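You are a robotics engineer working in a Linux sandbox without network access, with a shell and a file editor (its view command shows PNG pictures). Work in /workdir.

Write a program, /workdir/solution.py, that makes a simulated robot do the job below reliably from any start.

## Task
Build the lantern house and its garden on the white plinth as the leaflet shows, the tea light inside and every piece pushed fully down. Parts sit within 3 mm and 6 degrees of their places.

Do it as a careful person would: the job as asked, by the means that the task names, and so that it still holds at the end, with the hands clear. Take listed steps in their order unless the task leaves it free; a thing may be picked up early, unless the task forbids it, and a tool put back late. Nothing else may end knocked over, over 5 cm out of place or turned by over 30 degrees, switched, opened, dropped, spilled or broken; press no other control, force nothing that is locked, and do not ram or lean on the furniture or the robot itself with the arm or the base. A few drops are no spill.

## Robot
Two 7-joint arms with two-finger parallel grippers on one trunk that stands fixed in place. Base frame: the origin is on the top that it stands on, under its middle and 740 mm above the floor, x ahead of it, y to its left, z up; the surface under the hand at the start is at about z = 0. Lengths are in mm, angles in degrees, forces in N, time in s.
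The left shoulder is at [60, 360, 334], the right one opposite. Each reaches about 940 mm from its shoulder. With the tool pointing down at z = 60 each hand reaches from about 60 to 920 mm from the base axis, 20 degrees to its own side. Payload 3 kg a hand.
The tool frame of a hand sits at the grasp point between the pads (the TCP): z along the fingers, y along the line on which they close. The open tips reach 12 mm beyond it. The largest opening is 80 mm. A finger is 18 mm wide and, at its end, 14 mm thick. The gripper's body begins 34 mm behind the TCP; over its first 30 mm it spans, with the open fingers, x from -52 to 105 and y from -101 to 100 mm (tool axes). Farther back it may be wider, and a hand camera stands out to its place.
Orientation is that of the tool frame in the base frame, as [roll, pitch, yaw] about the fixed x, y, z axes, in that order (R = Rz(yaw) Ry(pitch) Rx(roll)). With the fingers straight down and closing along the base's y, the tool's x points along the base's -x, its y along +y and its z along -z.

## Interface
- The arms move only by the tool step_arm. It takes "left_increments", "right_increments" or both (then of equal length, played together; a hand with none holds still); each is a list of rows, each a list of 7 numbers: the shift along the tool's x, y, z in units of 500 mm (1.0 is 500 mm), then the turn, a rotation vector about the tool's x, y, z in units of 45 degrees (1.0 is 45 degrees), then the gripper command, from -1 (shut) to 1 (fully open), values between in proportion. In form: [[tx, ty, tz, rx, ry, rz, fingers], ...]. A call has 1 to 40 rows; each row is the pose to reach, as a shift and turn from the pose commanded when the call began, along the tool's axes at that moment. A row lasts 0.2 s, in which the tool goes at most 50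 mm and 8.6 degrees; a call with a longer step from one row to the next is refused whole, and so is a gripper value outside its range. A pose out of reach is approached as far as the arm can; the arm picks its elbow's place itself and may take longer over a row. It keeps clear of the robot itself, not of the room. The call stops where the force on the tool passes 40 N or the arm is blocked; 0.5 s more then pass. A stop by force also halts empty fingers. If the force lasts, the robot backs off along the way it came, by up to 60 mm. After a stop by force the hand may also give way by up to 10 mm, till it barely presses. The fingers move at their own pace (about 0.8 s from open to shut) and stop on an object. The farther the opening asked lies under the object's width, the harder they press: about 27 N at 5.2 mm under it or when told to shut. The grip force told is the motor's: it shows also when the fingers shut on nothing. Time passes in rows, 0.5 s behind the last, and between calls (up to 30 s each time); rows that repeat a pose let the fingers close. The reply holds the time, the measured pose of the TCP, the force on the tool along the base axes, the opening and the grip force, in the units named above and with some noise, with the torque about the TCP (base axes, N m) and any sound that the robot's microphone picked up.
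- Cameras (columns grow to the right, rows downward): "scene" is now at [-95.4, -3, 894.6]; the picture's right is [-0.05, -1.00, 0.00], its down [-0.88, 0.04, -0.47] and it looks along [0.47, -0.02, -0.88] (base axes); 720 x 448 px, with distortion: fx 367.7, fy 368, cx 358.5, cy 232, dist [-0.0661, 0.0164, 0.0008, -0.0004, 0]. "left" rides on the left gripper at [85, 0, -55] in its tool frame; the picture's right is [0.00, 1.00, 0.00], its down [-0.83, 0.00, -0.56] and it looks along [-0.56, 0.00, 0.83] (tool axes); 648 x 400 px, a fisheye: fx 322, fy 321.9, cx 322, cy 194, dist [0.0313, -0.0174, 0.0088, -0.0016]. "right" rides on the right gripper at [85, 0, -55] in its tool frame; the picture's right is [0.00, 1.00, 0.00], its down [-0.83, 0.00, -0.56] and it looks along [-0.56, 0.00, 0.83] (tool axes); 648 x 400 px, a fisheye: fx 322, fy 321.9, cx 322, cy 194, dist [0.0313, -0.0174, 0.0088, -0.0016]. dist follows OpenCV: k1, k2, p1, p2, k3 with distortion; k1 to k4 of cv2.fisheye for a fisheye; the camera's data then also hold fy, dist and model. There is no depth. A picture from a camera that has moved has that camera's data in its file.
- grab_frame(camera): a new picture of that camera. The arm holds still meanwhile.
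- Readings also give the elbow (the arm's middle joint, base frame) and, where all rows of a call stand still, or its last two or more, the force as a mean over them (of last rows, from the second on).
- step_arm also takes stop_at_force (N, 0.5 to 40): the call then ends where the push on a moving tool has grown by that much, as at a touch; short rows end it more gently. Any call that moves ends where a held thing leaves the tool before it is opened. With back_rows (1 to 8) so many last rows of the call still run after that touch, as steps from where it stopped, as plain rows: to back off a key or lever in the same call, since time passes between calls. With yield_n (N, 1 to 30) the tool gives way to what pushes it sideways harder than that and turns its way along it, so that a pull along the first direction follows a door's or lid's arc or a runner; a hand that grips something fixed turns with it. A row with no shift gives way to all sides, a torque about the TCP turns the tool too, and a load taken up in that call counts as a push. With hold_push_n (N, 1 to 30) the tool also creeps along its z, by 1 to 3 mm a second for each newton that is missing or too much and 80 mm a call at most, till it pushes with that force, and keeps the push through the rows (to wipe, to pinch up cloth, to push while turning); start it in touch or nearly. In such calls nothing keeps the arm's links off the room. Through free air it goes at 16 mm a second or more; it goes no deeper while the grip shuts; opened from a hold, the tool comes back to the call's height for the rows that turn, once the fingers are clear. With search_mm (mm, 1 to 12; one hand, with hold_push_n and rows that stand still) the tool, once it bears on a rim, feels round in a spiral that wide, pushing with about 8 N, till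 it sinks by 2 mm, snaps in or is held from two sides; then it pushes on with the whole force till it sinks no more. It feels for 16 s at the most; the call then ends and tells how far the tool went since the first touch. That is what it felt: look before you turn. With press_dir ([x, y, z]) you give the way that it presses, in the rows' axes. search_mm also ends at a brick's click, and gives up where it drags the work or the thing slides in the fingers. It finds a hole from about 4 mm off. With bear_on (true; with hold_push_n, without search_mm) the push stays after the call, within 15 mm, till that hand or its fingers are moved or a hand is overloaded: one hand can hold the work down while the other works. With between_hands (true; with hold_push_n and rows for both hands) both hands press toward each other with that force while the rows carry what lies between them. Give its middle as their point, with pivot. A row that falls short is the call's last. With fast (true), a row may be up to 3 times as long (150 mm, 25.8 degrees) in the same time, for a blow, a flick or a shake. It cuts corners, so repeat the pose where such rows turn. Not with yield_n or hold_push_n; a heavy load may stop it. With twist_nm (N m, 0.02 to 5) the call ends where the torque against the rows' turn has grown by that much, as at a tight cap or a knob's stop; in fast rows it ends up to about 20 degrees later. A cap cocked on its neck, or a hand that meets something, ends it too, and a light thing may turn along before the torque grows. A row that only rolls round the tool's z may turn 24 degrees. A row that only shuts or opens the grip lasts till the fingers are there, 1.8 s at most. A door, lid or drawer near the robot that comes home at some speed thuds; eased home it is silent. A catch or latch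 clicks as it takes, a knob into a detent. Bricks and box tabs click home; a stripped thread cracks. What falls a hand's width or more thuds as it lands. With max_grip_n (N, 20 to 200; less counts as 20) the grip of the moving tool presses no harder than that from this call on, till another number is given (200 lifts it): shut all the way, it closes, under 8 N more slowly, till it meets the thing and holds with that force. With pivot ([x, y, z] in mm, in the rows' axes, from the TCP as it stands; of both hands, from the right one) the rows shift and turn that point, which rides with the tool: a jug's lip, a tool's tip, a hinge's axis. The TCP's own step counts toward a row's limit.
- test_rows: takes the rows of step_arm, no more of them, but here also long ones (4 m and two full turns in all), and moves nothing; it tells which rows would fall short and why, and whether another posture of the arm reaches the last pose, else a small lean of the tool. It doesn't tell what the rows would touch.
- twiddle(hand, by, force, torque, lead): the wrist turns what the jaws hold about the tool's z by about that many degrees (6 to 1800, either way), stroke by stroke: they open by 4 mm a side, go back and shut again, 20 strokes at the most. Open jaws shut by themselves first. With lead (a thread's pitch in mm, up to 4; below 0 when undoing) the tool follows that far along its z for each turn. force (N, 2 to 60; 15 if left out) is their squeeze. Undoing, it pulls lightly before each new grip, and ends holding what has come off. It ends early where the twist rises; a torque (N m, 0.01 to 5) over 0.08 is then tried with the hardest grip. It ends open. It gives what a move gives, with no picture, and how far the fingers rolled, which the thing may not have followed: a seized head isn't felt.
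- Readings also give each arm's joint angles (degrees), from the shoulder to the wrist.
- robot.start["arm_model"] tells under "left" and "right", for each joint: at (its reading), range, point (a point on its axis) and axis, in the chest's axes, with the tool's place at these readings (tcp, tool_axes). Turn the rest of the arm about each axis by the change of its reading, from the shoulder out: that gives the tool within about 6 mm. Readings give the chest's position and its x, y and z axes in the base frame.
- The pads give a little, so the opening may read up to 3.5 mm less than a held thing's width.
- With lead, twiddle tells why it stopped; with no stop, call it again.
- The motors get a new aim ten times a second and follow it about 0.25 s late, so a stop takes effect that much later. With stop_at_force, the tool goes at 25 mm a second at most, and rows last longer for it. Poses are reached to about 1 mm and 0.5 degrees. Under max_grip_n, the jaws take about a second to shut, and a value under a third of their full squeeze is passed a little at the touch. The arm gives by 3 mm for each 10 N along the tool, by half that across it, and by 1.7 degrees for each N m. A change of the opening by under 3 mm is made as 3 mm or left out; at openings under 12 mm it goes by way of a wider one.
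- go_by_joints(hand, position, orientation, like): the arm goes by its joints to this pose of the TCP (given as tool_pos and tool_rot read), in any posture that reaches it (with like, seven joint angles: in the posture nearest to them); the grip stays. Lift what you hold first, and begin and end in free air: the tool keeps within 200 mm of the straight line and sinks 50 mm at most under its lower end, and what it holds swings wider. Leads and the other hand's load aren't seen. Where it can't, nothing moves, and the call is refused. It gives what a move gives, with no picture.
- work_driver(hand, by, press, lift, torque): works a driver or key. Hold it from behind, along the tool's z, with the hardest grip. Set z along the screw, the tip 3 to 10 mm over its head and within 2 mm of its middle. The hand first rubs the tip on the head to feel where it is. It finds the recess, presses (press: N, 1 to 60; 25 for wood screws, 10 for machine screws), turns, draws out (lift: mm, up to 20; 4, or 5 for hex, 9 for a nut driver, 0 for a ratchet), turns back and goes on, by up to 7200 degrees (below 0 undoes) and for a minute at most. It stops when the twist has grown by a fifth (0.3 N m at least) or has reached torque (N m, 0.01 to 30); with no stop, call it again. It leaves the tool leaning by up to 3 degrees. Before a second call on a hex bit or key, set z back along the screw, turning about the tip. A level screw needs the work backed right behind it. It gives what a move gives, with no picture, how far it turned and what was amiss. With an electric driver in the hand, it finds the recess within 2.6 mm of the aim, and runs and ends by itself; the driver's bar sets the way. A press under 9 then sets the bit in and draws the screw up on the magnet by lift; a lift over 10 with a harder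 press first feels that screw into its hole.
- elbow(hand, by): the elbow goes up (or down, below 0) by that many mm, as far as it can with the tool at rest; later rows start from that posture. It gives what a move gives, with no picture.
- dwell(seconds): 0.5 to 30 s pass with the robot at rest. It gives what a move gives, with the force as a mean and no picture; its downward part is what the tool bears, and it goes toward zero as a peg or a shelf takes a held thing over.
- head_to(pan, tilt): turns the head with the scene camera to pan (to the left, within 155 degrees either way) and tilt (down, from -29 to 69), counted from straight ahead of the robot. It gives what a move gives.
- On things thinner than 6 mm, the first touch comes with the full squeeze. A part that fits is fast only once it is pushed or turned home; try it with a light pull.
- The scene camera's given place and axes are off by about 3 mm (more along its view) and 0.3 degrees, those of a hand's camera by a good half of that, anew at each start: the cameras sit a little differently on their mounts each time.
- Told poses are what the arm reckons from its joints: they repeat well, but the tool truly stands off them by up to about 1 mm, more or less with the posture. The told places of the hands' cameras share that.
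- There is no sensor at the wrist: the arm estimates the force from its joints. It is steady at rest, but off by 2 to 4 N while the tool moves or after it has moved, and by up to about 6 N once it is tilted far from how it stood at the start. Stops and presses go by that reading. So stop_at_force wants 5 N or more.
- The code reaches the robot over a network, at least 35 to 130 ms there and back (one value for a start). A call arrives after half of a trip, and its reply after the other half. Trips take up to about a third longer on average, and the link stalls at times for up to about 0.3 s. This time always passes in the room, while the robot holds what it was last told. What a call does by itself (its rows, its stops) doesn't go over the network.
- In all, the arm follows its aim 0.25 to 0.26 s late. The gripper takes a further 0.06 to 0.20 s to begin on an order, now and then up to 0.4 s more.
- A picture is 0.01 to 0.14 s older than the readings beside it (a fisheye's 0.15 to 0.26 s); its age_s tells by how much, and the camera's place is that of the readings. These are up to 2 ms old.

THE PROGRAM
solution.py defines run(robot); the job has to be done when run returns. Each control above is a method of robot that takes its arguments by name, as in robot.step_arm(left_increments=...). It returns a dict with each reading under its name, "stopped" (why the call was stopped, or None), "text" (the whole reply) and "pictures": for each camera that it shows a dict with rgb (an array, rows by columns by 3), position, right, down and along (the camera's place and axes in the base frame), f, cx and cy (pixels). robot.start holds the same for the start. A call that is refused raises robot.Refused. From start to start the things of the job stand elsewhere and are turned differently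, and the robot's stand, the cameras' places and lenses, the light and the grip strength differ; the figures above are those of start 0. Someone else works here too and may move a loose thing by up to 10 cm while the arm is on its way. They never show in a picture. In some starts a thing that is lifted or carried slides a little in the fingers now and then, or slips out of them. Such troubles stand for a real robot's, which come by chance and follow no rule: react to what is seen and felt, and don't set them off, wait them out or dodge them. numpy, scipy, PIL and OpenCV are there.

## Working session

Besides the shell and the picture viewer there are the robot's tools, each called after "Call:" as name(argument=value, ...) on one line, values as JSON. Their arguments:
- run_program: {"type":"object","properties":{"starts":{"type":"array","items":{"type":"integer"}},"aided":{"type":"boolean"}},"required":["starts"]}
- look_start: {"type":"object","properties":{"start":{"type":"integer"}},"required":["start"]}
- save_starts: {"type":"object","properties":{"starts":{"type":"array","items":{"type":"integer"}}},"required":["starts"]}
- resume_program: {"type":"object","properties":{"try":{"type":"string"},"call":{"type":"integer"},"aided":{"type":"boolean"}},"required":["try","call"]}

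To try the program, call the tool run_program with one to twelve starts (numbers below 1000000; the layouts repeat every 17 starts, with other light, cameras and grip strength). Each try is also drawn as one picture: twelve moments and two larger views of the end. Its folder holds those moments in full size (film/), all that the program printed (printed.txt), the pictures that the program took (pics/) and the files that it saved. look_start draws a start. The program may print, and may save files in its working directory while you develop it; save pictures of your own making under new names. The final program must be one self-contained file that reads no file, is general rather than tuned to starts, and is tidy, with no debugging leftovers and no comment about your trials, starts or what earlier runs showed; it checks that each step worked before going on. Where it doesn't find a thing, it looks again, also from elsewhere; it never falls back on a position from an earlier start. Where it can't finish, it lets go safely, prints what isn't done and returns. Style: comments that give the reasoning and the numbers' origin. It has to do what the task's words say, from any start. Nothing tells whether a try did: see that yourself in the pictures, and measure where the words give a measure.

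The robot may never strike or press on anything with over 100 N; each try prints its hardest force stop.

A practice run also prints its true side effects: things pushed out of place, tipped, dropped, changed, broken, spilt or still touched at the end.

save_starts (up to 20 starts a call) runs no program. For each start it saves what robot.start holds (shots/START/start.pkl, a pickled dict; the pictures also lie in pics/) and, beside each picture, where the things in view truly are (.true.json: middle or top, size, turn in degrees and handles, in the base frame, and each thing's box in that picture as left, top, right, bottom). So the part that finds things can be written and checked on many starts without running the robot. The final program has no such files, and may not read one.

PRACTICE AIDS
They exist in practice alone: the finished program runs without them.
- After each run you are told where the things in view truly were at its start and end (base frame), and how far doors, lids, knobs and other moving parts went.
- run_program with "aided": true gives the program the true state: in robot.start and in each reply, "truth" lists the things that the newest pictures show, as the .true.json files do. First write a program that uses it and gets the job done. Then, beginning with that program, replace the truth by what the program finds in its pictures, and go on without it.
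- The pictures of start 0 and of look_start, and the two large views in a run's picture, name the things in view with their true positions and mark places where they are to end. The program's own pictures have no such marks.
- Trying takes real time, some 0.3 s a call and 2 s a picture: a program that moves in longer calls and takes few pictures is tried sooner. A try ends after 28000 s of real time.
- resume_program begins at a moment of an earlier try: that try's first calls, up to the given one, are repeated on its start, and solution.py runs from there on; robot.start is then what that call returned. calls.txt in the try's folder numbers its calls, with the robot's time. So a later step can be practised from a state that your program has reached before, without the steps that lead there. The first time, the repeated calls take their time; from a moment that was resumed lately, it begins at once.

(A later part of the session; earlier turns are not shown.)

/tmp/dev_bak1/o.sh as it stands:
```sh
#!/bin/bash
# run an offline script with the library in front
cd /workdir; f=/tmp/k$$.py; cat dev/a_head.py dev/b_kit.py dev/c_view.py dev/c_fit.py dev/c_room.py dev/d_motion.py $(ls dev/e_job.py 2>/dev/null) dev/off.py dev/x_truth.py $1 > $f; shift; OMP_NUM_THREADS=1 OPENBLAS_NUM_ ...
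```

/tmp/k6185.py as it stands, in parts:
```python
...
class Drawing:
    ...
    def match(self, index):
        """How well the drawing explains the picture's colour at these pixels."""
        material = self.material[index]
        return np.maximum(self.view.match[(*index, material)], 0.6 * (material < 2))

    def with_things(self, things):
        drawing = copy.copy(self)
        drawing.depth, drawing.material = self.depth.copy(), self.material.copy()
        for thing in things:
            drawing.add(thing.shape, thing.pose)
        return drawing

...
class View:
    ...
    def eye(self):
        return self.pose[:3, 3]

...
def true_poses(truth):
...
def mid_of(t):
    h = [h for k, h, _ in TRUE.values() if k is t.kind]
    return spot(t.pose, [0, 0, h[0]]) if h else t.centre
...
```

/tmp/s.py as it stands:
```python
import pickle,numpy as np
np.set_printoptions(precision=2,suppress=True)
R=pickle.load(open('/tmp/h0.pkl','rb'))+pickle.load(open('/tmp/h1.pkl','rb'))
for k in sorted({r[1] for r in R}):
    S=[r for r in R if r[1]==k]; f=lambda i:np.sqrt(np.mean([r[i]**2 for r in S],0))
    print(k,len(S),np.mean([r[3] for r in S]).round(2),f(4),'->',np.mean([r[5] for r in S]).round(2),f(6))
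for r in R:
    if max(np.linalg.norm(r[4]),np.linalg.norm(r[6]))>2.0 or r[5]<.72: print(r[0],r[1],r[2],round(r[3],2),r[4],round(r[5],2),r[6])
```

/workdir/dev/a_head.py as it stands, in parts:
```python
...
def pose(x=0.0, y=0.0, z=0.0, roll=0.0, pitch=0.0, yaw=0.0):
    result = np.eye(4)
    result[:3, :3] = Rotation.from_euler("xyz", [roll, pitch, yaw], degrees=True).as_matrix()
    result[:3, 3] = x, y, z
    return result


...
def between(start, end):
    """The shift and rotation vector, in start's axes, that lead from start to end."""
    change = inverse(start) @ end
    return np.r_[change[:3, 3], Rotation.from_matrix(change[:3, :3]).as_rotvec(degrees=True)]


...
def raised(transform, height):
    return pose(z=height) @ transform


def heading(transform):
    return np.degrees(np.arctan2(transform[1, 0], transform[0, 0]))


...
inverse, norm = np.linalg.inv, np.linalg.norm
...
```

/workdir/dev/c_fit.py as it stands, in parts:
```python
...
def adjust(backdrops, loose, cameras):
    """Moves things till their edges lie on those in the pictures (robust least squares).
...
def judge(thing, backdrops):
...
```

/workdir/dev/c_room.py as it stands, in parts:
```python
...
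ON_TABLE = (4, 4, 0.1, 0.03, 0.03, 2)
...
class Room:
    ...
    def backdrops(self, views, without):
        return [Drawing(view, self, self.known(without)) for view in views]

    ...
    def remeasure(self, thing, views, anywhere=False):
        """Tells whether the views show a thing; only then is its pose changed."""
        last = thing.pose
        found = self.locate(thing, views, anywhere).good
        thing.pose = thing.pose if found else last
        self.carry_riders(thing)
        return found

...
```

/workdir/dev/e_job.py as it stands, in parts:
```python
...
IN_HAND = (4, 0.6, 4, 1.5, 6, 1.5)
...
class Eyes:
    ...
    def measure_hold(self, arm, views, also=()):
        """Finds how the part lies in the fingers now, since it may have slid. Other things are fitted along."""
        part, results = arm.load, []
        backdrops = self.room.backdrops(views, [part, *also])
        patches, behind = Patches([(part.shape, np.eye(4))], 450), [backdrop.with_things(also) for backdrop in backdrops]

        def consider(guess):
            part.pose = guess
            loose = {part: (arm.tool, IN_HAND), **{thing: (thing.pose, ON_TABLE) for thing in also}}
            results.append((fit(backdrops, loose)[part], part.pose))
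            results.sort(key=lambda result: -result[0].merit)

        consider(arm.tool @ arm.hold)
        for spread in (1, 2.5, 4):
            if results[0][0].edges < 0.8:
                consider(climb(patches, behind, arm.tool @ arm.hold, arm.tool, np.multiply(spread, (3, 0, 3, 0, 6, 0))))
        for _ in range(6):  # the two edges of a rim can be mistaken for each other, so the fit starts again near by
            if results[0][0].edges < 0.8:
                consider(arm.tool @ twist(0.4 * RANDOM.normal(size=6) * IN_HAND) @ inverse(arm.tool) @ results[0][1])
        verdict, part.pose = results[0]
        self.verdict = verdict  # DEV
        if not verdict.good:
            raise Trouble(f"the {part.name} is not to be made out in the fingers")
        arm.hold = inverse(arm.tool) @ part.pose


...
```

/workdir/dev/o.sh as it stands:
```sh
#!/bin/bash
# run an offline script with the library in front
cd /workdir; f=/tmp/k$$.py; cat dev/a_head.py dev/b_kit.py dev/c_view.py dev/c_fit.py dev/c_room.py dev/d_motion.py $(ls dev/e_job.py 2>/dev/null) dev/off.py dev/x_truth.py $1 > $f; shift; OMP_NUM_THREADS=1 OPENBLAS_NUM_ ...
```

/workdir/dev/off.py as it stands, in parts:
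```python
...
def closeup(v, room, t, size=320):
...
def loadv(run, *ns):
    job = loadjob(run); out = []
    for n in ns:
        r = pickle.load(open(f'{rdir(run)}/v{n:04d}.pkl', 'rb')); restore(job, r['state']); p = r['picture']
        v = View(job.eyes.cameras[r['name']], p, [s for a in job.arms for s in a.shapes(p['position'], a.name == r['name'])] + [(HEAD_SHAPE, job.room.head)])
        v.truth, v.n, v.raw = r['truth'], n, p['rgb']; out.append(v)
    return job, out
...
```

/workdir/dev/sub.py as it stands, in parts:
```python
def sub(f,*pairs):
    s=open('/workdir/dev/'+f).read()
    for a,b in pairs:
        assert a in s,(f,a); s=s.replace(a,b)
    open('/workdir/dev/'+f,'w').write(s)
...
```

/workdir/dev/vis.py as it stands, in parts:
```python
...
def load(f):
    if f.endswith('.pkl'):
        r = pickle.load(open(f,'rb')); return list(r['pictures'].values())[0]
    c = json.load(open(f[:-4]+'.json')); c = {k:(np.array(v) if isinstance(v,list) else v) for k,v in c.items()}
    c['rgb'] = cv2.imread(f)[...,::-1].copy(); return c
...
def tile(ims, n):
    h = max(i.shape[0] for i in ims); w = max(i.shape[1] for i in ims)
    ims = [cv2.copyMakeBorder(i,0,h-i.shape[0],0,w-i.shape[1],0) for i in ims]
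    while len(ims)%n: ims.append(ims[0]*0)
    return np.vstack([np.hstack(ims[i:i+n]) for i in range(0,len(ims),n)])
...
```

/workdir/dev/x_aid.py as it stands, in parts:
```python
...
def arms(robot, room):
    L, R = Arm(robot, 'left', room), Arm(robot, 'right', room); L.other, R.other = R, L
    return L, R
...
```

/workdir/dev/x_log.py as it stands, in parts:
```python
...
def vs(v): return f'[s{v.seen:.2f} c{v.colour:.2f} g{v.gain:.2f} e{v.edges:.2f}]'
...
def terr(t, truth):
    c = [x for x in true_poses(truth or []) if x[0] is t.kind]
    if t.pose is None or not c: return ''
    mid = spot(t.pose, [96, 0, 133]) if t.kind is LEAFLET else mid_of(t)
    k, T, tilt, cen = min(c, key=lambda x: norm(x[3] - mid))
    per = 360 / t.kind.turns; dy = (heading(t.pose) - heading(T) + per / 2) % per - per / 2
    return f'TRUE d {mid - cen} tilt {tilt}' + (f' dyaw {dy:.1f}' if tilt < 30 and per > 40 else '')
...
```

```bash
cd /workdir; cat dev/t_hold.py; grep -h "  hold" runs/03[1-6]*/log.txt | python3 -c "
import sys,re,collections
d=collections.defaultdict(list)
for l in sys.stdin:
    m=re.match(r'  hold ([a-z ]+) \[.*e([\d.]+)\]',l); d[m[1]].append(float(m[2]))
for k,v in d.items(): v.sort(); print(k,len(v),v[:8],v[len(v)//2])
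"
```

```text
def holds(runs):
    for run in [r for a in runs for r in sorted(glob.glob('/workdir/runs/' + a))]:
        cnt = {}
        for line in open(run + '/log.txt'):
            m = re.match(r'  hold ([a-z ]+) \[([\d, ]+)\]', line)
            if m:
                cnt[m[1]] = cnt.get(m[1], 0) + 1
                if cnt[m[1]] < 5: yield run, m[1], eval('[' + m[2] + ']')
def err(t, truth):
    c = [x for x in true_poses(truth) if x[0] is t.kind]; mid = mid_of(t)
    return mid - min(c, key=lambda x: norm(x[3] - mid))[3]
def hop(job, arm, V, also, n):
    t = arm.load; B = job.room.backdrops(V, [t, *also]); best = job.eyes.verdict, t.pose
    for i in range(n):
        if best[0].edges > .87: break
        t.pose = arm.tool @ twist(RANDOM.normal(size=6) * [1.5, .3, 1.5, .5, 2, 1]) @ inverse(arm.tool) @ best[1]
        v = fit(B, {t: (arm.tool, IN_HAND), **{u: (u.pose, ON_TABLE) for u in also}})[t]
        if v.merit > best[0].merit: best = v, t.pose
    t.pose = best[1]; return best[0]
if __name__ == '__main__' and len(sys.argv) > 1:
    R = []
    for i, (run, name, ns) in enumerate(holds(['021*', '024*'])):
        if i % 2 != int(sys.argv[1]): continue
        job, V = loadv(run, *ns); room = job.room; arm = next(a for a in job.arms if a.load is not None); t = arm.load
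        if not room.remeasure(room.plinth, V) or norm((t.centre - room.plinth.centre)[:2]) > 125: continue
        try: job.eyes.measure_hold(arm, V, [room.plinth])
        except Trouble: pass
        e0 = err(t, V[-1].truth) - err(room.plinth, V[-1].truth); v0 = job.eyes.verdict
        v1 = hop(job, arm, V, [room.plinth], 8); e1 = err(t, V[-1].truth) - err(room.plinth, V[-1].truth)
        R.append((run[-11:], name, ns, v0.edges, e0, v1.edges, e1))
    pickle.dump(R, open(f'/tmp/h{sys.argv[1]}.pkl', 'wb'))
tea light 33 [0.38, 0.66, 0.67, 0.69, 0.7, 0.71, 0.72, 0.72] 0.75
door gable 42 [0.63, 0.71, 0.71, 0.71, 0.71, 0.72, 0.72, 0.73] 0.8
window gable 34 [0.61, 0.76, 0.76, 0.78, 0.79, 0.79, 0.8, 0.8] 0.83
side wall 71 [0.8, 0.81, 0.81, 0.82, 0.82, 0.82, 0.83, 0.84] 0.9
roof 30 [0.63, 0.66, 0.66, 0.68, 0.69, 0.69, 0.69, 0.69] 0.71
chimney 33 [0.74, 0.75, 0.76, 0.76, 0.76, 0.77, 0.77, 0.77] 0.8
dark fir half 63 [0.74, 0.74, 0.75, 0.76, 0.76, 0.76, 0.76, 0.78] 0.86
pale fir half 85 [0.68, 0.69, 0.72, 0.73, 0.73, 0.74, 0.75, 0.75] 0.82
picket fence 65 [0.78, 0.78, 0.78, 0.79, 0.79, 0.79, 0.79, 0.8] 0.85
snowman 37 [0.6, 0.64, 0.64, 0.64, 0.66, 0.67, 0.67, 0.7] 0.75
```

```bash
cd /workdir; cat dev/sub.py; grep -h "  hold" runs/0[1-3]*/log.txt | python3 -c "
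import sys,re
import numpy as np
for l in sys.stdin:
    m=re.match(r'  hold ([a-z ]+) \[.*e([\d.]+)\] \[([^\]]*)\]',l)
    if not m: continue
    v=np.array(m[3].split(),float)
    if np.linalg.norm(v[:3])>4.5 or abs(v[4])>6: print(m[1],m[2],v)
" | head -50
```

```text
def sub(f,*pairs):
    s=open('/workdir/dev/'+f).read()
    for a,b in pairs:
        assert a in s,(f,a); s=s.replace(a,b)
    open('/workdir/dev/'+f,'w').write(s)
def cut(f,start,end,new):
    s=open('/workdir/dev/'+f).read(); a=s.index(start); b=s.index(end,a) if end else len(s)
    open('/workdir/dev/'+f,'w').write(s[:a]+new+s[b:])
window gable 0.83 [-0.6  0.4  8.8  0.1  0.7 -0.2]
picket fence 0.44 [  2.5   1.1   0.4  -0.2 -10.3   1. ]
picket fence 0.40 [  3.4   0.7   0.1  -0.7 -12.6  -0.2]
picket fence 0.41 [  3.    0.8   0.8  -0.2 -12.    0.2]
picket fence 0.41 [  3.4   0.8  -0.   -0.8 -12.7  -0.4]
side wall 0.92 [ 0.4 -0.4  5.8 -0.  -0.1  0.1]
picket fence 0.52 [  1.   -0.4   0.2   1.1 -15.2  -0.2]
picket fence 0.53 [  0.4   0.1   0.6   1.  -14.8   0.1]
picket fence 0.52 [  0.9  -0.    0.5   1.  -15.2  -0.5]
picket fence 0.51 [  0.7  -0.1   0.3   1.2 -15.3  -0.1]
picket fence 0.54 [-1.1 -0.3  2.2  0.2 -6.1 -0. ]
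picket fence 0.55 [  1.    0.1   0.4   1.2 -15.3   0. ]
picket fence 0.50 [  0.6   0.    0.5   0.7 -15.   -0.5]
picket fence 0.51 [  0.3  -0.1   0.9   0.8 -14.6  -0.3]
picket fence 0.53 [  0.4  -0.1   0.8   1.  -14.2  -0. ]
picket fence 0.54 [  0.6   0.1   0.2   1.1 -15.1  -0.3]
picket fence 0.52 [  0.3   0.1   0.1   0.9 -15.1  -0.2]
picket fence 0.52 [  0.6  -0.2   0.3   0.9 -15.   -0.4]
picket fence 0.87 [ 4.9 -0.3 10.4 -0.2  2.2  0.2]
picket fence 0.82 [ 5.1  0.  10.2  0.1  0.5  0.4]
door gable 0.79 [ 0.5 -0.  17.  -0.4 -0.4 -0.4]
pale fir half 0.75 [ 2.2  0.  -0.8  0.2 -6.9  0.8]
pale fir half 0.44 [-5.   0.1  2.9  3.4  9.5 -0.7]
pale fir half 0.53 [-4.4  0.1  2.   3.5  8.7 -0. ]
pale fir half 0.51 [-3.8  0.1  2.5  3.8  8.3 -0.2]
pale fir half 0.53 [-4.2  0.2  2.6  3.8  8.8 -0.1]
roof 0.76 [-0.7  0.2  6.  -0.1 -1.   0.1]
pale fir half 0.85 [ 8.   0.7  2.8  0.3 -5.5  0.4]
roof 0.71 [ 1.4  1.2  4.7  0.  -0.   0.2]
snowman 0.75 [-0.9 -0.2 -1.3 -0.7  6.5 -1.6]
snowman 0.70 [-2.3  0.3 -1.3  0.6 10.4  0.7]
dark fir half 0.80 [ 0.3 -1.   5.6  0.2 -0.9  0.2]
snowman 0.66 [ 5.6  0.9  3.6  0.  -2.3 -0.2]
dark fir half 0.85 [-0.3  1.2 21.4 -0.2  0.6 -1.2]
pale fir half 0.85 [ 6.7 -0.8  1.7  0.2 -7.4  0.3]
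side wall 0.87 [-0.3  1.4  5.3  0.2  2.2  0. ]
pale fir half 0.78 [ 4.9  0.1  2.2 -0.2 -6.7 -0.2]
tea light 0.38 [ 4.3  0.6  4.6  0.4 -4.9  1.3]
door gable 0.72 [-0.5  0.2 -1.5  0.2 -6.1  0.1]
```

```bash
cd /workdir; cp -r dev /tmp/dev_bak_036; PYTHONPATH=dev python3 - <<'E'
from sub import *
sub('e_job.py',("""        for _ in range(6):  # the two edges""","""        for sunk in range(3, 16, 3):  # colour is no guide where a white part is seen against the robot
            if results[0][0].edges < 0.65:
                consider(raised(arm.tool @ arm.hold, -sunk))
        for _ in range(6):  # the two edges"""))
E
cat > /tmp/t.py <<'E'
for i in range(3):
    job,V=loadv('036_start73',100,101); room=job.room
    arm=job.arms[1]; t=arm.load; h=arm.hold
    room.remeasure(room.plinth,V)
    try: job.eyes.measure_hold(arm,V,[room.plinth])
    except Trouble as e: print(e)
    print(vs(job.eyes.verdict), between(np.eye(4), inverse(arm.tool) @ arm.load.pose @ inverse(h)), terr(t,V[-1].truth))
E
dev/o.sh /tmp/t.py; for r in 70 74; do grep -v "  pass\|^OFF" runs/036_start$r/log.txt | sed -n '/^== .* door gable/,/^== .* window/p' | cut -c1-150 | head -60; echo; done
```

```text
[s0.99 c0.93 g0.41 e0.72] [ 2.92  0.79  3.27 -0.41  1.47 -1.93] d [-1.41  0.25  0.11] tilt 1.3/1
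[s0.99 c0.93 g0.40 e0.71] [ 2.93  0.77  3.24 -0.47  1.54 -1.92] d [-1.38  0.24  0.13] tilt 1.4/1
[s0.98 c0.93 g0.41 e0.72] [ 2.9   0.76  3.31 -0.18  1.39 -1.52] d [-1.42  0.3   0.08] tilt 1.3/1
== #136 door gable t=316.6 cpu=108
  locate door gable [142] True [s0.91 c0.78 g0.70 e0.69] [-0.1  0.7  0.  -0.  -0.  -0. ] 0.7 TRUE d [ 0.2  0.5 -0. ] tilt 0 dyaw 0.0
  plan 2.6 ('right', 4, 24, 0, 3) 1.1s
  locate door gable [142, 149] True [s0.91 c0.79 g0.69 e0.69] [-0.1  0.2  0.2 -0.  -0.   0. ] 0.3 TRUE d [ 0.3  0.8 -0. ] tilt 0 dyaw 0.0
  #152 take w 3.7 [s0.49 c0.96 g0.55 e0.73]
  hold door gable [161, 162] [s0.87 c0.81 g0.71 e0.77] [ 3.6 -1.6 -1.4  0.4 -0.5  0.6] w 3.6 TRUE d [2.1 0.9 1.2] tilt 0 dyaw -0.7
      #163 {} [  0.5   0.4 -26.9  -0.1  -0.    0.3] f [-0.2  0.7  0.6] t 364.0
      #164 {} [ -0.4  -0.  -14.8   0.3  -0.2  -0.2] f [0.1 1.2 0.9] t 365.2
      #165 {'stop_a': 6} [  0.1  -0.3 -12.3   0.3  -0.2  -0.2] f [0.6 0.1 0.1] t 366.4
      #166 {'hold_p': 5} [  0.3  -0.8 -12.2   0.2  -0.3  -0.2] f [-0.1 -0.5  3.6] t 368.6
    #167 step_arm ['the right tool went since the first touch: [-1.7, -0.5, -2.4]']
      #167 {'hold_p': 8, 'search': 3} [-1.1 -0.2 -9.8  0.5  0.3  1. ] f [ 3.  -0.4  7.7] t 385.6
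      #168 {'hold_p': 5} [ -1.9   0.1 -10.1   0.5   0.1   0.9] f [ 1.3 -0.1  4.8] t 387.8
      #169 {} [ -3.2   1.2 -11.9  -0.    0.1   0.9] f [ 1.3 -0.3 -0.3] t 388.8
      #170 {} [  0.8  -1.6 -11.9  -0.    0.2  -0.1] f [-1.3 -0.1 -0.5] t 390.1
      #171 {'stop_a': 6} [ 1.1 -1.5 -9.8 -0.   0.1 -0.1] f [ 1.2 -1.3  0.6] t 391.1
      #172 {'hold_p': 5} [ 0.8 -1.8 -9.7 -0.   0.2 -0. ] f [ 1.4 -1.2  5. ] t 393.4
      #173 {} [  0.8  -1.5 -11.8  -0.    0.1  -0.1] f [ 0.8  0.1 -0.8] t 394.6
      #174 {} [ -0.2   1.4 -12.1  -0.    0.1  -0.1] f [ 0.6  0.9 -0.3] t 395.6
      #175 {'stop_a': 6} [ -0.1   0.8 -11.9  -0.    0.2  -0.1] f [-0.4 -0.4  1.3] t 396.7
      #176 {'hold_p': 5} [  0.1   0.8 -11.7   0.1   0.1  -0.1] f [-1.7  0.3  6.7] t 398.9
      #177 {} [ -0.7   1.2 -13.5  -0.   -0.1  -0.1] f [ 0.1  0.4 -0.1] t 400.1
      #178 {} [  0.6   1.  -13.4  -0.   -0.1  -0.1] f [-0.7  0.3  0.3] t 400.9
  hold door gable [181, 182] [s0.88 c0.80 g0.69 e0.76] [-0.3  0.5 -2.2  0.  -3.2  0.1] w 3.6 TRUE d [2.3 1.  1.4] tilt 3 dyaw -1.0
      #183 {} [  1.9   0.2 -26.7   0.1   0.2  -0. ] f [ 0.2 -0.4  1.1] t 407.4
      #184 {} [  1.2   0.3 -15.2  -0.1  -0.3  -0.1] f [-0.1  0.7  3.1] t 408.6
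      #185 {'stop_a': 6} [  0.8   0.5 -13.1  -0.2  -0.3  -0.1] f [1.  0.  1.8] t 409.6
      #186 {'hold_p': 5} [  0.9   0.  -13.   -0.2  -0.2  -0.1] f [ 0.6 -0.3  4.9] t 411.9
    #187 step_arm ['the right tool went since the first touch: [1.2, 0.1, -2.5]']
      #187 {'hold_p': 8, 'search': 3} [  2.2  -0.7 -10.4   0.2  -0.2  -1.6] f [-0.6  0.4  5.9] t 428.9
      #188 {'hold_p': 5} [  2.6  -1.  -10.3   0.1  -0.4  -1. ] f [-0.1 -0.9  6.2] t 431.1
      #189 {} [  2.2  -0.4 -12.6   0.1  -0.2  -1.1] f [ 0.   0.8 -1.2] t 432.3
      #190 {} [  0.4  -1.7 -12.9   0.2   0.3   0.1] f [ 0.8 -1.1  0.6] t 433.1
      #191 {'stop_a': 6} [  0.4  -1.7 -12.5   0.2   0.3   0.1] f [-0.2 -0.2  1.3] t 434.2
      #192 {'hold_p': 5} [  0.6  -1.8 -12.4   0.2   0.4   0.1] f [ 1.  -1.1  4.7] t 436.4
      #193 {} [  0.9  -1.4 -15.4   0.2   0.3   0.1] f [-0.4  0.   0.4] t 437.6
      #194 {} [  0.9   1.4 -15.1  -0.4  -0.1   0.1] f [ 0.9 -1.3 -0.3] t 438.7
      #195 {'stop_a': 6} [  0.7   1.2 -12.4  -0.4  -0.1   0.1] f [ 0.3 -0.1  2.2] t 439.8
      #196 {'hold_p': 5} [  0.8   1.4 -12.3  -0.4  -0.1   0.1] f [0.1 0.3 4.5] t 442.1
      #197 {} [  1.1   1.8 -14.9  -0.4  -0.1   0.1] f [-0.1  0.8 -0.6] t 443.3
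      #198 {} [  1.5  -0.2 -14.9   0.   -0.2   0.1] f [-0.7 -1.  -0.4] t 444.1
Trying again, as the door gable does not go in.
== #199 door gable t=446.3 cpu=116
  confirm tea light [207, 210, 213, 216] True [s0.89 c0.85 g0.13 e0.78] [ 0.4  0.8  0.1 -0.  -0.   0. ] 0.9 TRUE d [0.6 0.3 0.1] tilt 0
  hold door gable [224, 225] [s0.86 c0.81 g0.74 e0.80] [-2.3  2.4 -0.5 -0.4 -3.3 -0.7] w 3.6 TRUE d [ 0.1  0.6 -0.3] tilt 3 dyaw -0.1
      #226 {} [  3.1  -0.6 -26.8  -0.1  -0.3   0.1] f [0.2 0.  0.4] t 493.4
      #227 {} [  1.6   0.5 -14.8   0.1   0.2  -0.3] f [0.5 0.1 1. ] t 494.6
      #228 {'stop_a': 6} [-0.  -0.1 -0.2 -0.4  0.2  0. ] f [2.  0.4 1.6] t 496.6
      #229 {} [ 0.1  0.3  0.2 -0.3 -0.   0. ] f [-1.5  0.3 10.3] t 498.1
      #230 {} [-0.   0.   0.1 -0.3  0.1  0.1] f [-0.6  0.2  3.5] t 499.1
  confirm door gable [234, 235] True [s0.90 c0.79 g0.70 e0.69] [ 1.3  0.2 -0.1 -0.   0.  -0.2] 1.3 TRUE d [2.3 0.  0.1] tilt 0 dyaw 0.3
== #237 window gable t=509.1 cpu=123

== #110 door gable t=254.1 cpu=90
  locate door gable [116] True [s0.91 c0.82 g0.75 e0.69] [-0.   0.6  0.1  0.  -0.   0. ] 0.6 TRUE d [-0.2 -1.  -0.1] tilt 0 dyaw -0.2
  plan 3.8 ('right', 4, 24, 15, 3) 2.5s
  locate door gable [116, 123] True [s0.91 c0.83 g0.72 e0.69] [-0.1  0.1  0.2  0.  -0.   0. ] 0.3 TRUE d [ 0.  -0.3 -0.1] tilt 0 dyaw -0.1
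  #126 take w 3.5 [s0.49 c0.91 g0.42 e0.75]
  hold door gable [135, 136] [s0.87 c0.81 g0.67 e0.73] [ 1.9  0.9 -1.3  0.4 -0.2  0.5] w 3.5 TRUE d [ 2.7 -0.3  0.5] tilt 0 dyaw -0.5
      #137 {} [ -6.9   0.1 -26.3   0.    0.1  -0.3] f [0.3 0.9 1.3] t 304.3
      #138 {} [ -3.5   0.  -14.4   0.    0.    0.2] f [-0.5  1.1  1.8] t 305.6
      #139 {'stop_a': 6} [ -3.    0.1 -11.8   0.    0.    0.2] f [-0.3  1.4  2.9] t 306.8
      #140 {'hold_p': 5} [ -2.6   0.1 -11.8   0.1  -0.1   0.2] f [-0.6  1.1  5.5] t 309.0
    #141 step_arm ['the right tool went since the first touch: [-0.9, -0.6, -2.1]']
      #141 {'hold_p': 8, 'search': 3} [-2.9  0.3 -9.7  0.5  0.4  1.7] f [ 4.6  1.4 10.1] t 325.9
      #142 {'hold_p': 5} [-3.8  0.5 -9.4  0.6  0.2  0.7] f [3.5 1.6 5. ] t 328.1
      #143 {} [ -6.1   1.5 -11.2   0.5  -0.1   0.6] f [2.2 1.8 1.1] t 329.1
      #144 {} [ -3.1   1.1 -12.1  -0.   -0.3   0.2] f [1.9 1.9 2.2] t 330.1
      #145 {'stop_a': 6} [-2.1  0.5 -9.7 -0.  -0.2  0.3] f [1.9 1.8 2.9] t 331.2
      #146 {'hold_p': 5} [-2.1  1.3 -9.9  0.2 -0.3  0.2] f [2.1 2.6 4.5] t 333.4
      #147 {} [ -2.7   1.2 -12.   -0.1  -0.2   0.2] f [2.1 1.9 1.7] t 334.6
      #148 {} [ -2.9  -0.7 -11.7   0.   -0.1  -0.2] f [2.  0.9 2.5] t 335.8
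      #149 {'stop_a': 6} [-2.6 -0.6 -9.7 -0.1  0.  -0.2] f [1.  1.2 2.2] t 337.0
      #150 {'hold_p': 5} [-2.3 -1.  -9.6 -0.2 -0.2 -0.2] f [1.5 0.7 6.6] t 339.1
      #151 {} [ -3.9  -0.9 -11.8   0.    0.   -0.2] f [0.6 1.5 1. ] t 340.3
      #152 {} [ -2.6  -0.7 -11.9   0.   -0.1  -0.2] f [0.5 2.  1.2] t 341.1
  hold door gable [155, 156] [s0.85 c0.78 g0.63 e0.73] [-0.   0.2 -1.   0.1 -5.6  0.1] w 3.5 TRUE d [ 2.7 -0.4  0.1] tilt 5 dyaw -0.6
  slid
  hold door gable [163, 164] [s0.84 c0.78 g0.64 e0.71] [ 0.  -0.2  0.2  0.  -0.2  0.1] w 3.5 TRUE d [3.2 0.4 0.8] tilt 0 dyaw -0.7
      #165 {} [ -4.    0.3 -27.4   0.2  -0.1   0.1] f [0.9 2.5 1.6] t 360.7
      #166 {} [ -2.7   0.2 -14.    0.2  -0.2   0.1] f [0.7 2.3 1.3] t 362.1
      #167 {'stop_a': 6} [ -1.9  -0.  -12.1  -0.1  -0.3  -0.1] f [0.9 2.4 2.1] t 363.1
      #168 {'hold_p': 5} [ -2.2  -0.2 -12.2  -0.2  -0.   -0.1] f [0.2 2.4 4.5] t 365.3
    #169 step_arm ['the right tool went since the first touch: [1.8, 0.8, -2.7]']
      #169 {'hold_p': 8, 'search': 3} [  0.2  -1.  -10.1  -0.5  -0.3  -0.5] f [-2.5  0.8  8.2] t 382.3
      #170 {'hold_p': 5} [  0.3  -0.6 -10.2  -0.4  -0.1  -0. ] f [-0.2  1.3  3.9] t 384.5
      #171 {} [ -0.1  -0.3 -12.2  -0.3  -0.   -0. ] f [-0.2  1.6  1. ] t 385.7
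      #172 {} [ -2.1   2.  -12.3   0.3   0.2   0.4] f [-1.8  3.   1.6] t 386.9
      #173 {'stop_a': 6} [-1.9  1.  -9.9  0.   0.1  0.4] f [-0.7  3.1  2. ] t 388.0
      #174 {'hold_p': 5} [-1.   1.2 -9.9  0.1 -0.1  0.4] f [-1.2  3.2  6.9] t 390.2
      #175 {} [ -2.6   1.5 -12.1   0.    0.1   0.4] f [-0.1  2.8  1.3] t 391.4
      #176 {} [ -1.8  -1.  -12.1  -0.1   0.1  -0.1] f [0.4 0.5 1.3] t 392.4
      #177 {'stop_a': 6} [-1.1 -0.4 -9.9 -0.1  0.1 -0.1] f [1.2 1.3 1.8] t 393.5
      #178 {'hold_p': 5} [ -0.9  -0.7 -10.   -0.   -0.2  -0.1] f [0.1 0.8 4.3] t 395.7
      #179 {} [ -1.3  -0.7 -12.5   0.1   0.1  -0.1] f [0.1 1.8 0.8] t 396.9
      #180 {} [ -2.2  -0.9 -12.3   0.1   0.1  -0.1] f [0.4 1.6 0.9] t 397.6
  hold door gable [183, 184] [s0.84 c0.76 g0.62 e0.72] [-0.5  0.2 -1.5  0.2 -6.1  0.1] w 3.5 TRUE d [ 2.2 -0.4  0.9] tilt 6 dyaw -0.6
  slid
  hold door gable [191, 192] [s0.84 c0.78 g0.67 e0.72] [ 0.6 -0.2  0.3  0.2 -0.2  0.1] w 3.5 TRUE d [ 3.  -0.1  1. ] tilt 1 dyaw -0.8
      #193 {} [ -0.7   0.5 -27.    0.2  -0.   -0.1] f [-0.3  0.7  0.4] t 417.2
      #194 {} [ -1.    0.4 -14.5   0.2  -0.   -0.1] f [-0.2  0.6  1.4] t 418.4
      #195 {'stop_a': 6} [ -1.    0.4 -12.9   0.2   0.1  -0.1] f [-0.3  0.7  1.6] t 419.4
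      #196 {'hold_p': 5} [ -0.6  -0.  -13.    0.1  -0.1  -0.1] f [-1.2 -0.6  6.8] t 421.6
    #197 step_arm ['the right tool went since the first touch: [0.6, -2.1, -1.8]']
      #197 {'hold_p': 8, 'search': 3} [ -0.2   2.1 -10.8   0.7   0.3  -0.1] f [0.9 5.1 7.9] t 438.4
      #198 {'hold_p': 5} [ -0.7   2.3 -10.8   0.7   0.5   0.7] f [0.6 4.4 5.2] t 440.6
      #199 {} [ -2.1   3.4 -13.3   0.1   0.1   0.9] f [ 0.6  1.4 -0.4] t 441.8
      #200 {} [ -0.7   1.5 -13.1  -0.3   0.    0.4] f [0.5 1.3 0.2] t 442.8
      #201 {'stop_a': 6} [ -0.6   1.3 -13.2  -0.3   0.    0.4] f [0.4 0.8 0.6] t 443.8
      #202 {'hold_p': 5} [ -0.3   0.8 -13.1  -0.3   0.1   0.4] f [-0.1  0.4  4.6] t 446.0
      #203 {} [ -0.4   1.2 -15.1  -0.4   0.    0.4] f [-0.1  1.2 -0.1] t 446.9
      #204 {} [ -1.   -1.3 -14.9   0.1   0.2  -0.2] f [-0.2  0.  -0.3] t 447.9
      #205 {'stop_a': 6} [ -0.6  -1.3 -13.3   0.2   0.2  -0.1] f [0.2 0.6 1.2] t 449.0
```

```bash
cd /workdir; cat > /tmp/t.py <<'E'
ims=[]
for run,ns in (('036_start70',(161,162)),('036_start74',(135,136))):
    job,V=loadv(run,*ns); room=job.room
    arm=job.arms[1]; t=arm.load; h=arm.hold
    print('prior', terr(t,V[-1].truth), vs(judge(t,room.backdrops(V,[t]))))
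    room.remeasure(room.plinth,V)
    job.eyes.measure_hold(arm,V,[room.plinth])
    print(vs(job.eyes.verdict), between(np.eye(4), inverse(arm.tool) @ arm.load.pose @ inverse(h)), terr(t,V[-1].truth), terr(room.plinth,V[-1].truth))
    print([between(np.eye(4),c.correction) for c in job.eyes.cameras.values()])
    ims+=[closeup(v,room,t,480)[0] for v in V]
cv2.imwrite('/tmp/a.png',tile(ims,2))
E
dev/o.sh /tmp/t.py; grep calib runs/036*/log.txt | cut -c1-250
```

```text
prior d [-1.57  0.04 -0.23] tilt 0.3/0 yaw -0.1 [s0.85 c0.76 g0.68 e0.47]
[s0.87 c0.81 g0.70 e0.77] [ 3.57 -1.56 -1.43  0.42 -0.45  0.67] d [2.08 0.93 1.21] tilt 0.4/0 yaw -0.8 d [0.04 0.71 0.46] tilt 0.1/0 yaw -0.5
[array([-0.1 , -0.83,  0.24,  0.08, -0.05, -0.04]), array([ 0.31,  0.74,  1.37,  0.06,  0.03, -0.  ]), array([-0.35, -0.15, -0.76,  0.05, -0.03,  0.01])]
prior d [ 0.47  0.04 -0.27] tilt 0.1/0 yaw 0.0 [s0.85 c0.80 g0.65 e0.35]
[s0.87 c0.79 g0.66 e0.74] [ 1.88  0.89 -1.28  0.39 -0.15  0.52] d [ 2.64 -0.26  0.49] tilt 0.2/0 yaw -0.6 d [ 0.47 -0.59  0.01] tilt 0.1/0 yaw -0.6
[array([ 0.85, -0.22, -1.92,  0.05,  0.19,  0.05]), array([ 0.88, -1.34, -1.66, -0.01,  0.12,  0.1 ]), array([ 1.74,  0.86,  2.51, -0.03,  0.08, -0.08])]
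runs/036_start68/log.txt:  calib [array([-0.1,  0.8, -0.4, -0.6, -0.2, -0.7]), array([ 0.5,  0. ,  0.9, -0.5, -0.4, -0.3]), array([-0.8,  0.6,  1.2, -0.4, -1.4, -0.7])] TRUE d [0.6 1.  0. ] tilt 0 dyaw 0.2
runs/036_start69/log.txt:  calib [array([ 0.2,  1.6, -7.6, -2.1,  1. ,  1.8]), array([ 0.6, -1.2,  0.7, -0.9,  0.2,  0.5]), array([-1. ,  0.1,  1.3, -0.1,  1. , -0.2])] TRUE d [ 0.1 -0.3  0.2] tilt 0 dyaw 0.1
runs/036_start70/log.txt:  calib [array([-0.1, -0.8,  0.2,  0.8, -0.5, -0.4]), array([ 0.3,  0.7,  1.4,  0.6,  0.3, -0. ]), array([-0.3, -0.1, -0.8,  0.5, -0.3,  0.1])] TRUE d [1.3 0.5 0.1] tilt 0 dyaw -0.4
runs/036_start73/log.txt:  calib [array([ 0.9, -0.6, -1.6,  0.8,  1.5, -0.2]), array([ 0.2, -0.8, -4.1,  0.2,  1. ,  0.6]), array([-0.2,  1.5,  3. , -1.2,  1.1,  0.6])] TRUE d [-0.8  0.2 -0.1] tilt 0 dyaw -0.3
runs/036_start74/log.txt:  calib [array([ 0.9, -0.2, -1.9,  0.5,  1.9,  0.5]), array([ 0.9, -1.3, -1.7, -0.1,  1.2,  1. ]), array([ 1.7,  0.9,  2.5, -0.3,  0.8, -0.8])] TRUE d [-0.1 -0.5 -0.1] tilt 0 dyaw -0.6
runs/036_start75/log.txt:  calib [array([-0.7,  0.7, -5.4, -0.6, -0.3,  2.2]), array([ 0.8, -0.4, -4.6, -0.3,  1.1, -0.5]), array([ 0.2, -0.4,  0.2, -0.7,  1. ,  0.8])] TRUE d [ 1.   1.  -0.1] tilt 0 dyaw -0.4
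runs/036_start78/log.txt:  calib [array([ 0.3,  0.6, -1.3, -0.4,  0.7,  1.5]), array([-0.5, -1.4, -2. , -0.3,  0.1,  0.7]), array([-0.5,  0.7,  2.8,  0. ,  1.2,  0. ])] TRUE d [-0.7  0.2 -0.1] tilt 0 dyaw -0.3
runs/036_start79/log.txt:  calib [array([ 1.4, -0.1,  3.7, -0.5,  2.2,  0.1]), array([-2.2, -0. ,  1. ,  0. , -0.6, -0.7]), array([ 1.1, -1. ,  0.1, -0. , -0.6,  0.3])] TRUE d [ 0.2 -1.1  0.1] tilt 0 dyaw -0.3
runs/036_start80/log.txt:  calib [array([ 2. , -0.2,  9.5, -1.2,  2.8,  0.8]), array([ 0.5,  0.8,  0.7, -0.4,  0.4,  0.5]), array([ 0.8, -0.7, -1. ,  0.3, -0.2, -0.9])] TRUE d [ 0.4 -0.5  0. ] tilt 0 dyaw -0.1
runs/036_start84/log.txt:  calib [array([ 0.8,  0.4, -1.1, -1. ,  0.3, -2. ]), array([ 0.4,  1.5,  0.8, -0.7,  0.3,  0.6]), array([-0. , -1. ,  0.7,  0.5,  0.3,  0.5])] TRUE d [ 0.3 -0.1 -0.1] tilt 0 dyaw 0.0
```

View /tmp/a.png

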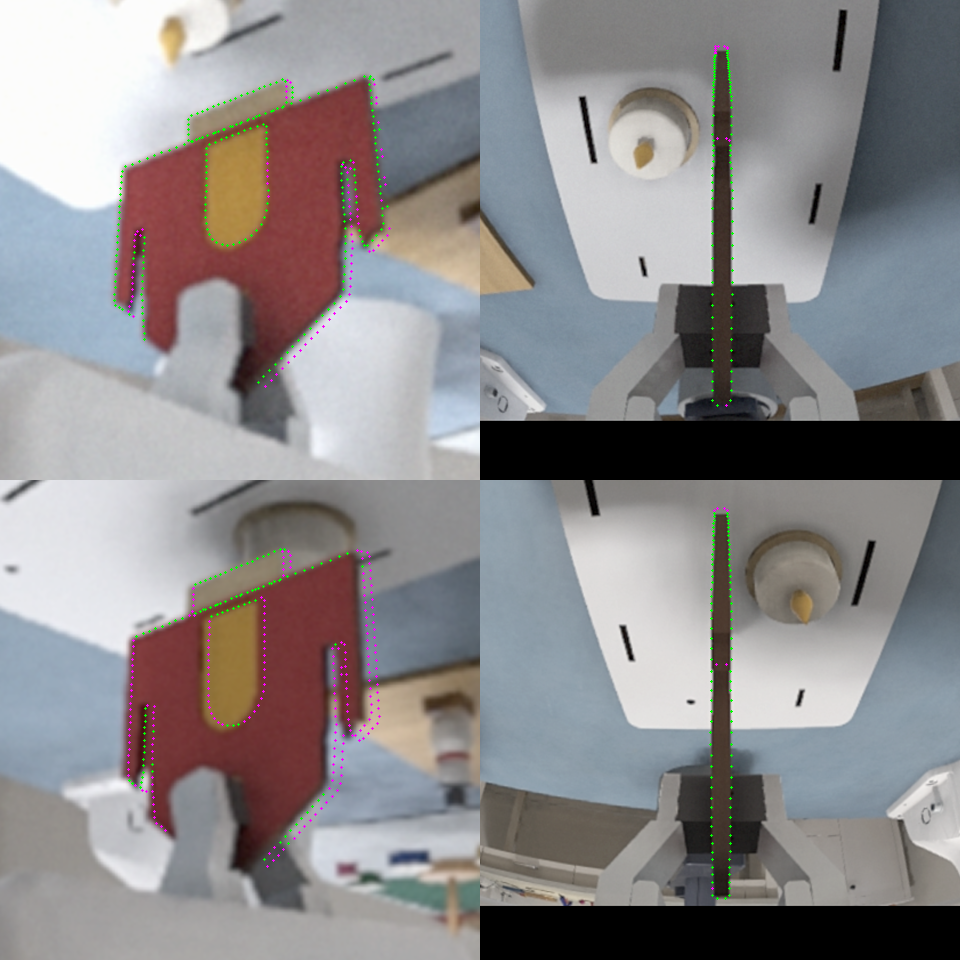

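```bash
cd /workdir; cat > dev/t_hold2.py <<'E'
def holds(runs):
    for run in [r for a in runs for r in sorted(glob.glob('/workdir/runs/' + a))]:
        cnt = {}
        for line in open(run + '/log.txt'):
            m = re.match(r'  hold ([a-z ]+) \[([\d, ]+)\]', line)
            if m:
                cnt[m[1]] = cnt.get(m[1], 0) + 1
                if cnt[m[1]] < 3 and len(eval('[' + m[2] + ']')) > 1: yield run, m[1], eval('[' + m[2] + ']')
def err(t, truth):
    c = [x for x in true_poses(truth) if x[0] is t.kind]; mid = mid_of(t)
    return mid - min(c, key=lambda x: norm(x[3] - mid))[3]
def evaluate(runs, names=None, half=None):
    R = []
    for i, (run, name, ns) in enumerate(holds(runs)):
        if names and name not in names or half is not None and i % 2 != half: continue
        job, V = loadv(run, *ns); room = job.room; arm = next(a for a in job.arms if a.load is not None); t = arm.load
        if V[-1].camera.name != arm.name or not room.remeasure(room.plinth, V) or norm((t.centre - room.plinth.centre)[:2]) > 125: continue
        try: job.eyes.measure_hold(arm, V, [room.plinth])
        except Trouble: pass
        e = err(t, V[-1].truth) - err(room.plinth, V[-1].truth)
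        R.append((run[-11:], name, ns, job.eyes.verdict.edges, e @ pose(yaw=heading(arm.tool))[:3, :3]))
    return R
def summary(R):
    for name in dict.fromkeys(r[1] for r in R):
        E = np.array([r[4] for r in R if r[1] == name])
        print(f'{name:14}', len(E), 'mean', E.mean(0), 'sd', E.std(0), 'max', np.abs(E).max(0), 'edges', np.mean([r[3] for r in R if r[1] == name]).round(3))
E
cat dev/t_hold2.py - > /tmp/t.py <<'E'
R=evaluate(['031*','032*','036*'],half=int(sys.argv[1])); pickle.dump(R,open(f'/tmp/h{sys.argv[1]}.pkl','wb'))
E
time (dev/o.sh /tmp/t.py 0 & dev/o.sh /tmp/t.py 1; wait)
cat dev/t_hold2.py - > /tmp/s.py <<'E'
R=sum((pickle.load(open(f'/tmp/h{i}.pkl','rb')) for i in (0,1)),[]); summary(R)
for r in sorted(R,key=lambda r:-norm(r[4][:2]))[:12]: print(*r[:3],round(r[3],2),r[4])
E
dev/o.sh /tmp/s.py
```

```text
tea light      32 mean [-0.36 -0.1   0.35] sd [0.61 0.52 0.31] max [2.09 0.98 0.86] edges 0.743
window gable   31 mean [-0.12 -0.19 -0.31] sd [0.51 0.44 0.26] max [0.99 1.11 0.81] edges 0.837
side wall      53 mean [0.09 0.03 0.15] sd [0.38 0.47 0.32] max [1.3  1.25 0.8 ] edges 0.895
dark fir half  52 mean [-0.15 -0.05 -0.28] sd [0.46 0.49 0.34] max [1.46 1.53 1.12] edges 0.853
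pale fir half  44 mean [-0.32 -0.14 -0.36] sd [0.77 0.45 0.44] max [2.23 1.04 1.07] edges 0.802
picket fence   47 mean [-0.01  0.01 -0.13] sd [0.44 0.44 0.32] max [0.83 0.89 0.72] edges 0.845
snowman        27 mean [-0.04 -0.02 -0.15] sd [0.53 0.41 0.35] max [1.12 0.92 0.7 ] edges 0.752
door gable     33 mean [ 0.49 -0.09 -0.01] sd [1.   0.54 0.51] max [2.55 1.08 1.01] edges 0.804
roof           30 mean [-0.05 -0.12  0.78] sd [0.53 0.52 0.31] max [1.72 1.19 1.26] edges 0.713
chimney        30 mean [-0.03 -0.14 -0.06] sd [0.66 0.48 0.36] max [2.06 0.99 0.99] edges 0.813
036_start79 door gable [117, 118] 0.65 [2.55 1.04 0.6 ]
031_start41 door gable [88, 89] 0.71 [ 2.47 -0.6   0.66]
031_start47 door gable [121, 122] 0.71 [ 2.08 -1.02  0.95]
031_start44 pale fir half [528, 529] 0.78 [ 2.23 -0.45  0.53]
036_start74 door gable [135, 136] 0.73 [ 2.22 -0.18  0.48]
031_start48 chimney [304, 305] 0.75 [ 2.06 -0.79  0.48]
032_start51 pale fir half [504, 505] 0.69 [-2.07 -0.64 -0.74]
036_start84 pale fir half [811, 812] 0.85 [-2.07  0.59 -0.66]
036_start70 tea light [123, 124] 0.66 [-2.09  0.1  -0.33]
036_start70 door gable [161, 162] 0.77 [1.9  0.75 0.76]
036_start74 door gable [155, 156] 0.73 [ 1.94 -0.31  0.11]
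031_start38 roof [241, 242] 0.73 [-1.72 -0.69  0.75]
real	3m39.861s
user	7m0.352s
sys	0m2.932s
```

```bash
cd /workdir; cat > /tmp/t.py <<'E'
ims=[]
for run,ns in (('036_start74',(135,136)),('031_start41',(88,89))):
  for doubt in ((0.01,0.6,0.01,1.5,.01,1.5),IN_HAND):
    job,V=loadv(run,*ns); room=job.room
    arm=next(a for a in job.arms if a.load); t=arm.load; h=arm.hold
    room.remeasure(room.plinth,V); t.pose=arm.tool@h
    B=room.backdrops(V,[t,room.plinth])
    adjust(B,{t:(arm.tool,doubt),room.plinth:(room.plinth.pose,ON_TABLE)},{V[0]:V[0].camera.doubt})
    print([vs(judge(t,[b.with_things([room.plinth])])) for b in B], between(np.eye(4), inverse(arm.tool) @ arm.load.pose @ inverse(h)), terr(t,V[-1].truth), terr(room.plinth,V[-1].truth), 'corr', between(np.eye(4),V[0].correction))
    ims+=[closeup(V[0],room,t,560)[0]]
cv2.imwrite('/tmp/a.png',tile(ims,2))
E
dev/o.sh /tmp/t.py; sed -n '/^def plate/,/^@data/p' dev/b_kit.py; sed -n 1,30p dev/b_kit.py
```

```text
['[s0.85 c0.81 g0.72 e0.69]', '[s0.50 c0.89 g0.60 e0.95]'] [-0.    1.1   0.   -0.03 -0.    0.12] d [ 0.71 -1.08 -0.26] tilt 0.2/0 yaw -0.1 d [ 0.53 -0.55  0.01] tilt 0.0/0 yaw -0.6 corr [ 1.29 -0.2  -0.82  0.    0.04 -0.01]
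['[s0.86 c0.78 g0.66 e0.65]', '[s0.49 c0.87 g0.58 e0.91]'] [ 1.87  0.89 -1.28  0.38 -0.14  0.51] d [ 2.64 -0.27  0.49] tilt 0.2/0 yaw -0.6 d [ 0.46 -0.57 -0.  ] tilt 0.0/0 yaw -0.6 corr [ 1.02 -0.28 -0.61 -0.01  0.08  0.01]
['[s0.87 c0.81 g0.27 e0.56]', '[s0.51 c0.98 g0.81 e0.92]'] [ 0.   -0.65 -0.   -0.37  0.   -0.48] d [-0.04  0.76 -0.38] tilt 0.2/0 yaw 0.8 d [-0.99  0.46 -0.12] tilt 0.0/0 yaw -0.3 corr [-0.08  0.05  1.05 -0.01 -0.13 -0.12]
['[s0.89 c0.79 g0.25 e0.66]', '[s0.50 c0.94 g0.68 e0.84]'] [ 1.98 -0.48 -0.98 -0.68 -0.14 -0.76] d [1.79 1.34 0.6 ] tilt 0.5/0 yaw 1.1 d [-0.62  0.71 -0.04] tilt 0.0/0 yaw -0.3 corr [-1.2   0.26  0.03 -0.01 -0.06 -0.01]
def plate(half, material, tab=0, marks=(), rim="burnt"):
    """A 4 mm laser-cut plate: burnt rim, a bare 11 mm tab of this length and yellow marks."""
    faces = prism(mirrored(half), -2, 2, material, rim, pose(roll=90))
    if tab:
        faces += prism(oblong(0, 6.5, tab, 11), -2, 2, "wood", place=pose(roll=90))
    for mark in marks:
        faces += prism(mark, -2.2, 2.2, "yellow", place=pose(roll=90))[:2]
    return faces


class Shape:
    """Flat, coloured faces, with sample points on them and along their edges."""

    def __init__(self, faces, spacing=3.0):
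        self.material = np.array([MATERIALS.index(material) for material, _ in faces])
        corners = [np.asarray(points, float) for _, points in faces]
        areas = np.array([np.cross(points, np.roll(points, -1, 0)).sum(0) / 2 for points in corners])
        self.normal, self.anchor = unit(areas), np.array([points[0] for points in corners])
        self.corners = np.unique(np.vstack(corners).round(2), axis=0)
        self.centre = (self.corners.min(0) + self.corners.max(0)) / 2
        self.radius = norm(self.corners - self.centre, axis=1).max()
        # A fisheye bends straight lines, so outlines are drawn in pieces of 20 mm at most.
        self.outlines = [np.vstack([np.linspace(a, b, int(norm(b - a) / 20) + 1, endpoint=False)
                                    for a, b in zip(points, np.roll(points, -1, 0))]) for points in corners]
        self.sample_faces(corners, norm(areas, axis=1), spacing)
        self.sample_edges(corners)
        self.dense = thinned(np.vstack([self.corners, self.edge_point, self.point]), 3)
        self.sparse = thinned(self.dense, 12)

    def sample_faces(self, corners, areas, spacing):
        samples = []
        for face, points in enumerate(corners):
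            plane = frame(points[0], self.normal[face], points[1] - points[0])
            flat = apply(inverse(plane), points)
            steps = [np.linspace(a, b, 2 * int((b - a) / spacing) + 3)[1::2] for a, b in zip(flat.min(0), flat.max(0))]
            grid = np.stack(np.meshgrid(*steps), -1).reshape(-1, 3)
            grid = grid[within(flat, grid)]
            share = areas[face] / max(len(grid), 1)
            height = apply(inverse(plane), self.anchor)[:, 2]
            for mark in np.flatnonzero((self.normal @ self.normal[face] > 0.9999) & (height > 0.01) & (height < 0.5)):
                grid = grid[~within(apply(inverse(plane), corners[mark]), grid)]
            samples.append(np.c_[apply(plane, grid), np.tile([share, face], (len(grid), 1))])
        samples = np.vstack(samples)
        self.point, self.area, self.face = samples[:, :3], samples[:, 3], samples[:, 4].astype(int)

    def sample_edges(self, corners):
        sides = [(face, a, b) for face, points in enumerate(corners) for a, b in zip(points, np.roll(points, -1, 0))]
        owner = {(*a.round(2), *b.round(2)): face for face, a, b in sides}
        samples = []
        for face, a, b in sides:
            count = min(int(norm(b - a) / 2.5) + 1, 30)
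            rest = [*unit(b - a), norm(b - a) / count, face, owner.get((*b.round(2), *a.round(2)), -1)]
            samples.append(np.c_[np.linspace(a, b, 2 * count + 1)[1::2], np.tile(rest, (count, 1))])
        samples = np.vstack(samples)
        self.edge_point, self.edge_way, self.edge_length = samples[:, :3], samples[:, 3:6], samples[:, 6]
        self.edge_face, self.edge_neighbour = samples[:, 7:].astype(int).T


def within(outline, points):
    """Which points lie inside an outline, going by x and y."""
    a, b, x, y = outline, np.roll(outline, -1, 0), points[:, :1], points[:, 1:2]
    crossing = a[:, 0] + (y - a[:, 1]) * (b[:, 0] - a[:, 0]) / (b[:, 1] - a[:, 1] + 1e-12)
    return (((a[:, 1] > y) != (b[:, 1] > y)) & (crossing > x)).sum(1) % 2 == 1


def thinned(points, cell):
    """The first point in each cube of this size."""
    return points[np.sort(np.unique(np.round(points / cell), axis=0, return_index=True)[1])]


@dataclass


# ---------------------------------------------------------------------------
# The kit: shapes, grips and seats. All sizes are measured in hand-camera
# pictures, rectified onto the part's plane. A part's frame has its origin in
# the middle of its foot and z up; a plate's faces look along y.
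# ---------------------------------------------------------------------------

# Each material's tint, log(red / green) and log(blue / green), and its grey level in shade and in full light.
# The first two, what is not modelled and the leaflet's print, are mostly grey but may show any colour.
COLOURS = {"unknown": (0, 0, 20, 255), "print": (0, 0, 120, 255),
           "table": (-0.14, 0.105, 55, 180), "white": (0, 0, 80, 255),
           "wood": (0.2, -0.35, 50, 200), "burnt": (0.2, -0.2, 5, 45), "brown": (0.32, -0.37, 25, 85),
           "red": (0.97, -0.06, 25, 85), "blue": (-0.35, 0.43, 25, 80), "yellow": (0.33, -0.85, 35, 150),
           "dark green": (-0.45, -0.4, 18, 55), "pale green": (-0.44, -0.64, 30, 90),
           "brick": (0.58, -0.3, 30, 120), "scarlet": (0.9, -0.02, 35, 130), "black": (-0.02, 0.05, 8, 75)}
MATERIALS = list(COLOURS)


def prism(outline, low, high, material, rim=None, place=np.eye(4)):
    """Faces (material, corners) of an anticlockwise outline drawn out along z. A slit to a hole has no sides."""
    bottom, top = (apply(place, [(x, y, z) for x, y in outline]) for z in (low, high))
    strokes = [(outline[i - 1], outline[i]) for i in range(len(outline))]
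    sides = [(rim or material, np.array([bottom[i - 1], bottom[i], top[i], top[i - 1]]))
             for i, stroke in enumerate(strokes) if stroke[::-1] not in strokes]
    return [(material, top), (material, bottom[::-1])] + sides


def lathe(profile, place=np.eye(4)):
    """Faces of a turned body; each (radius, height, material) ends a band of that material."""
```

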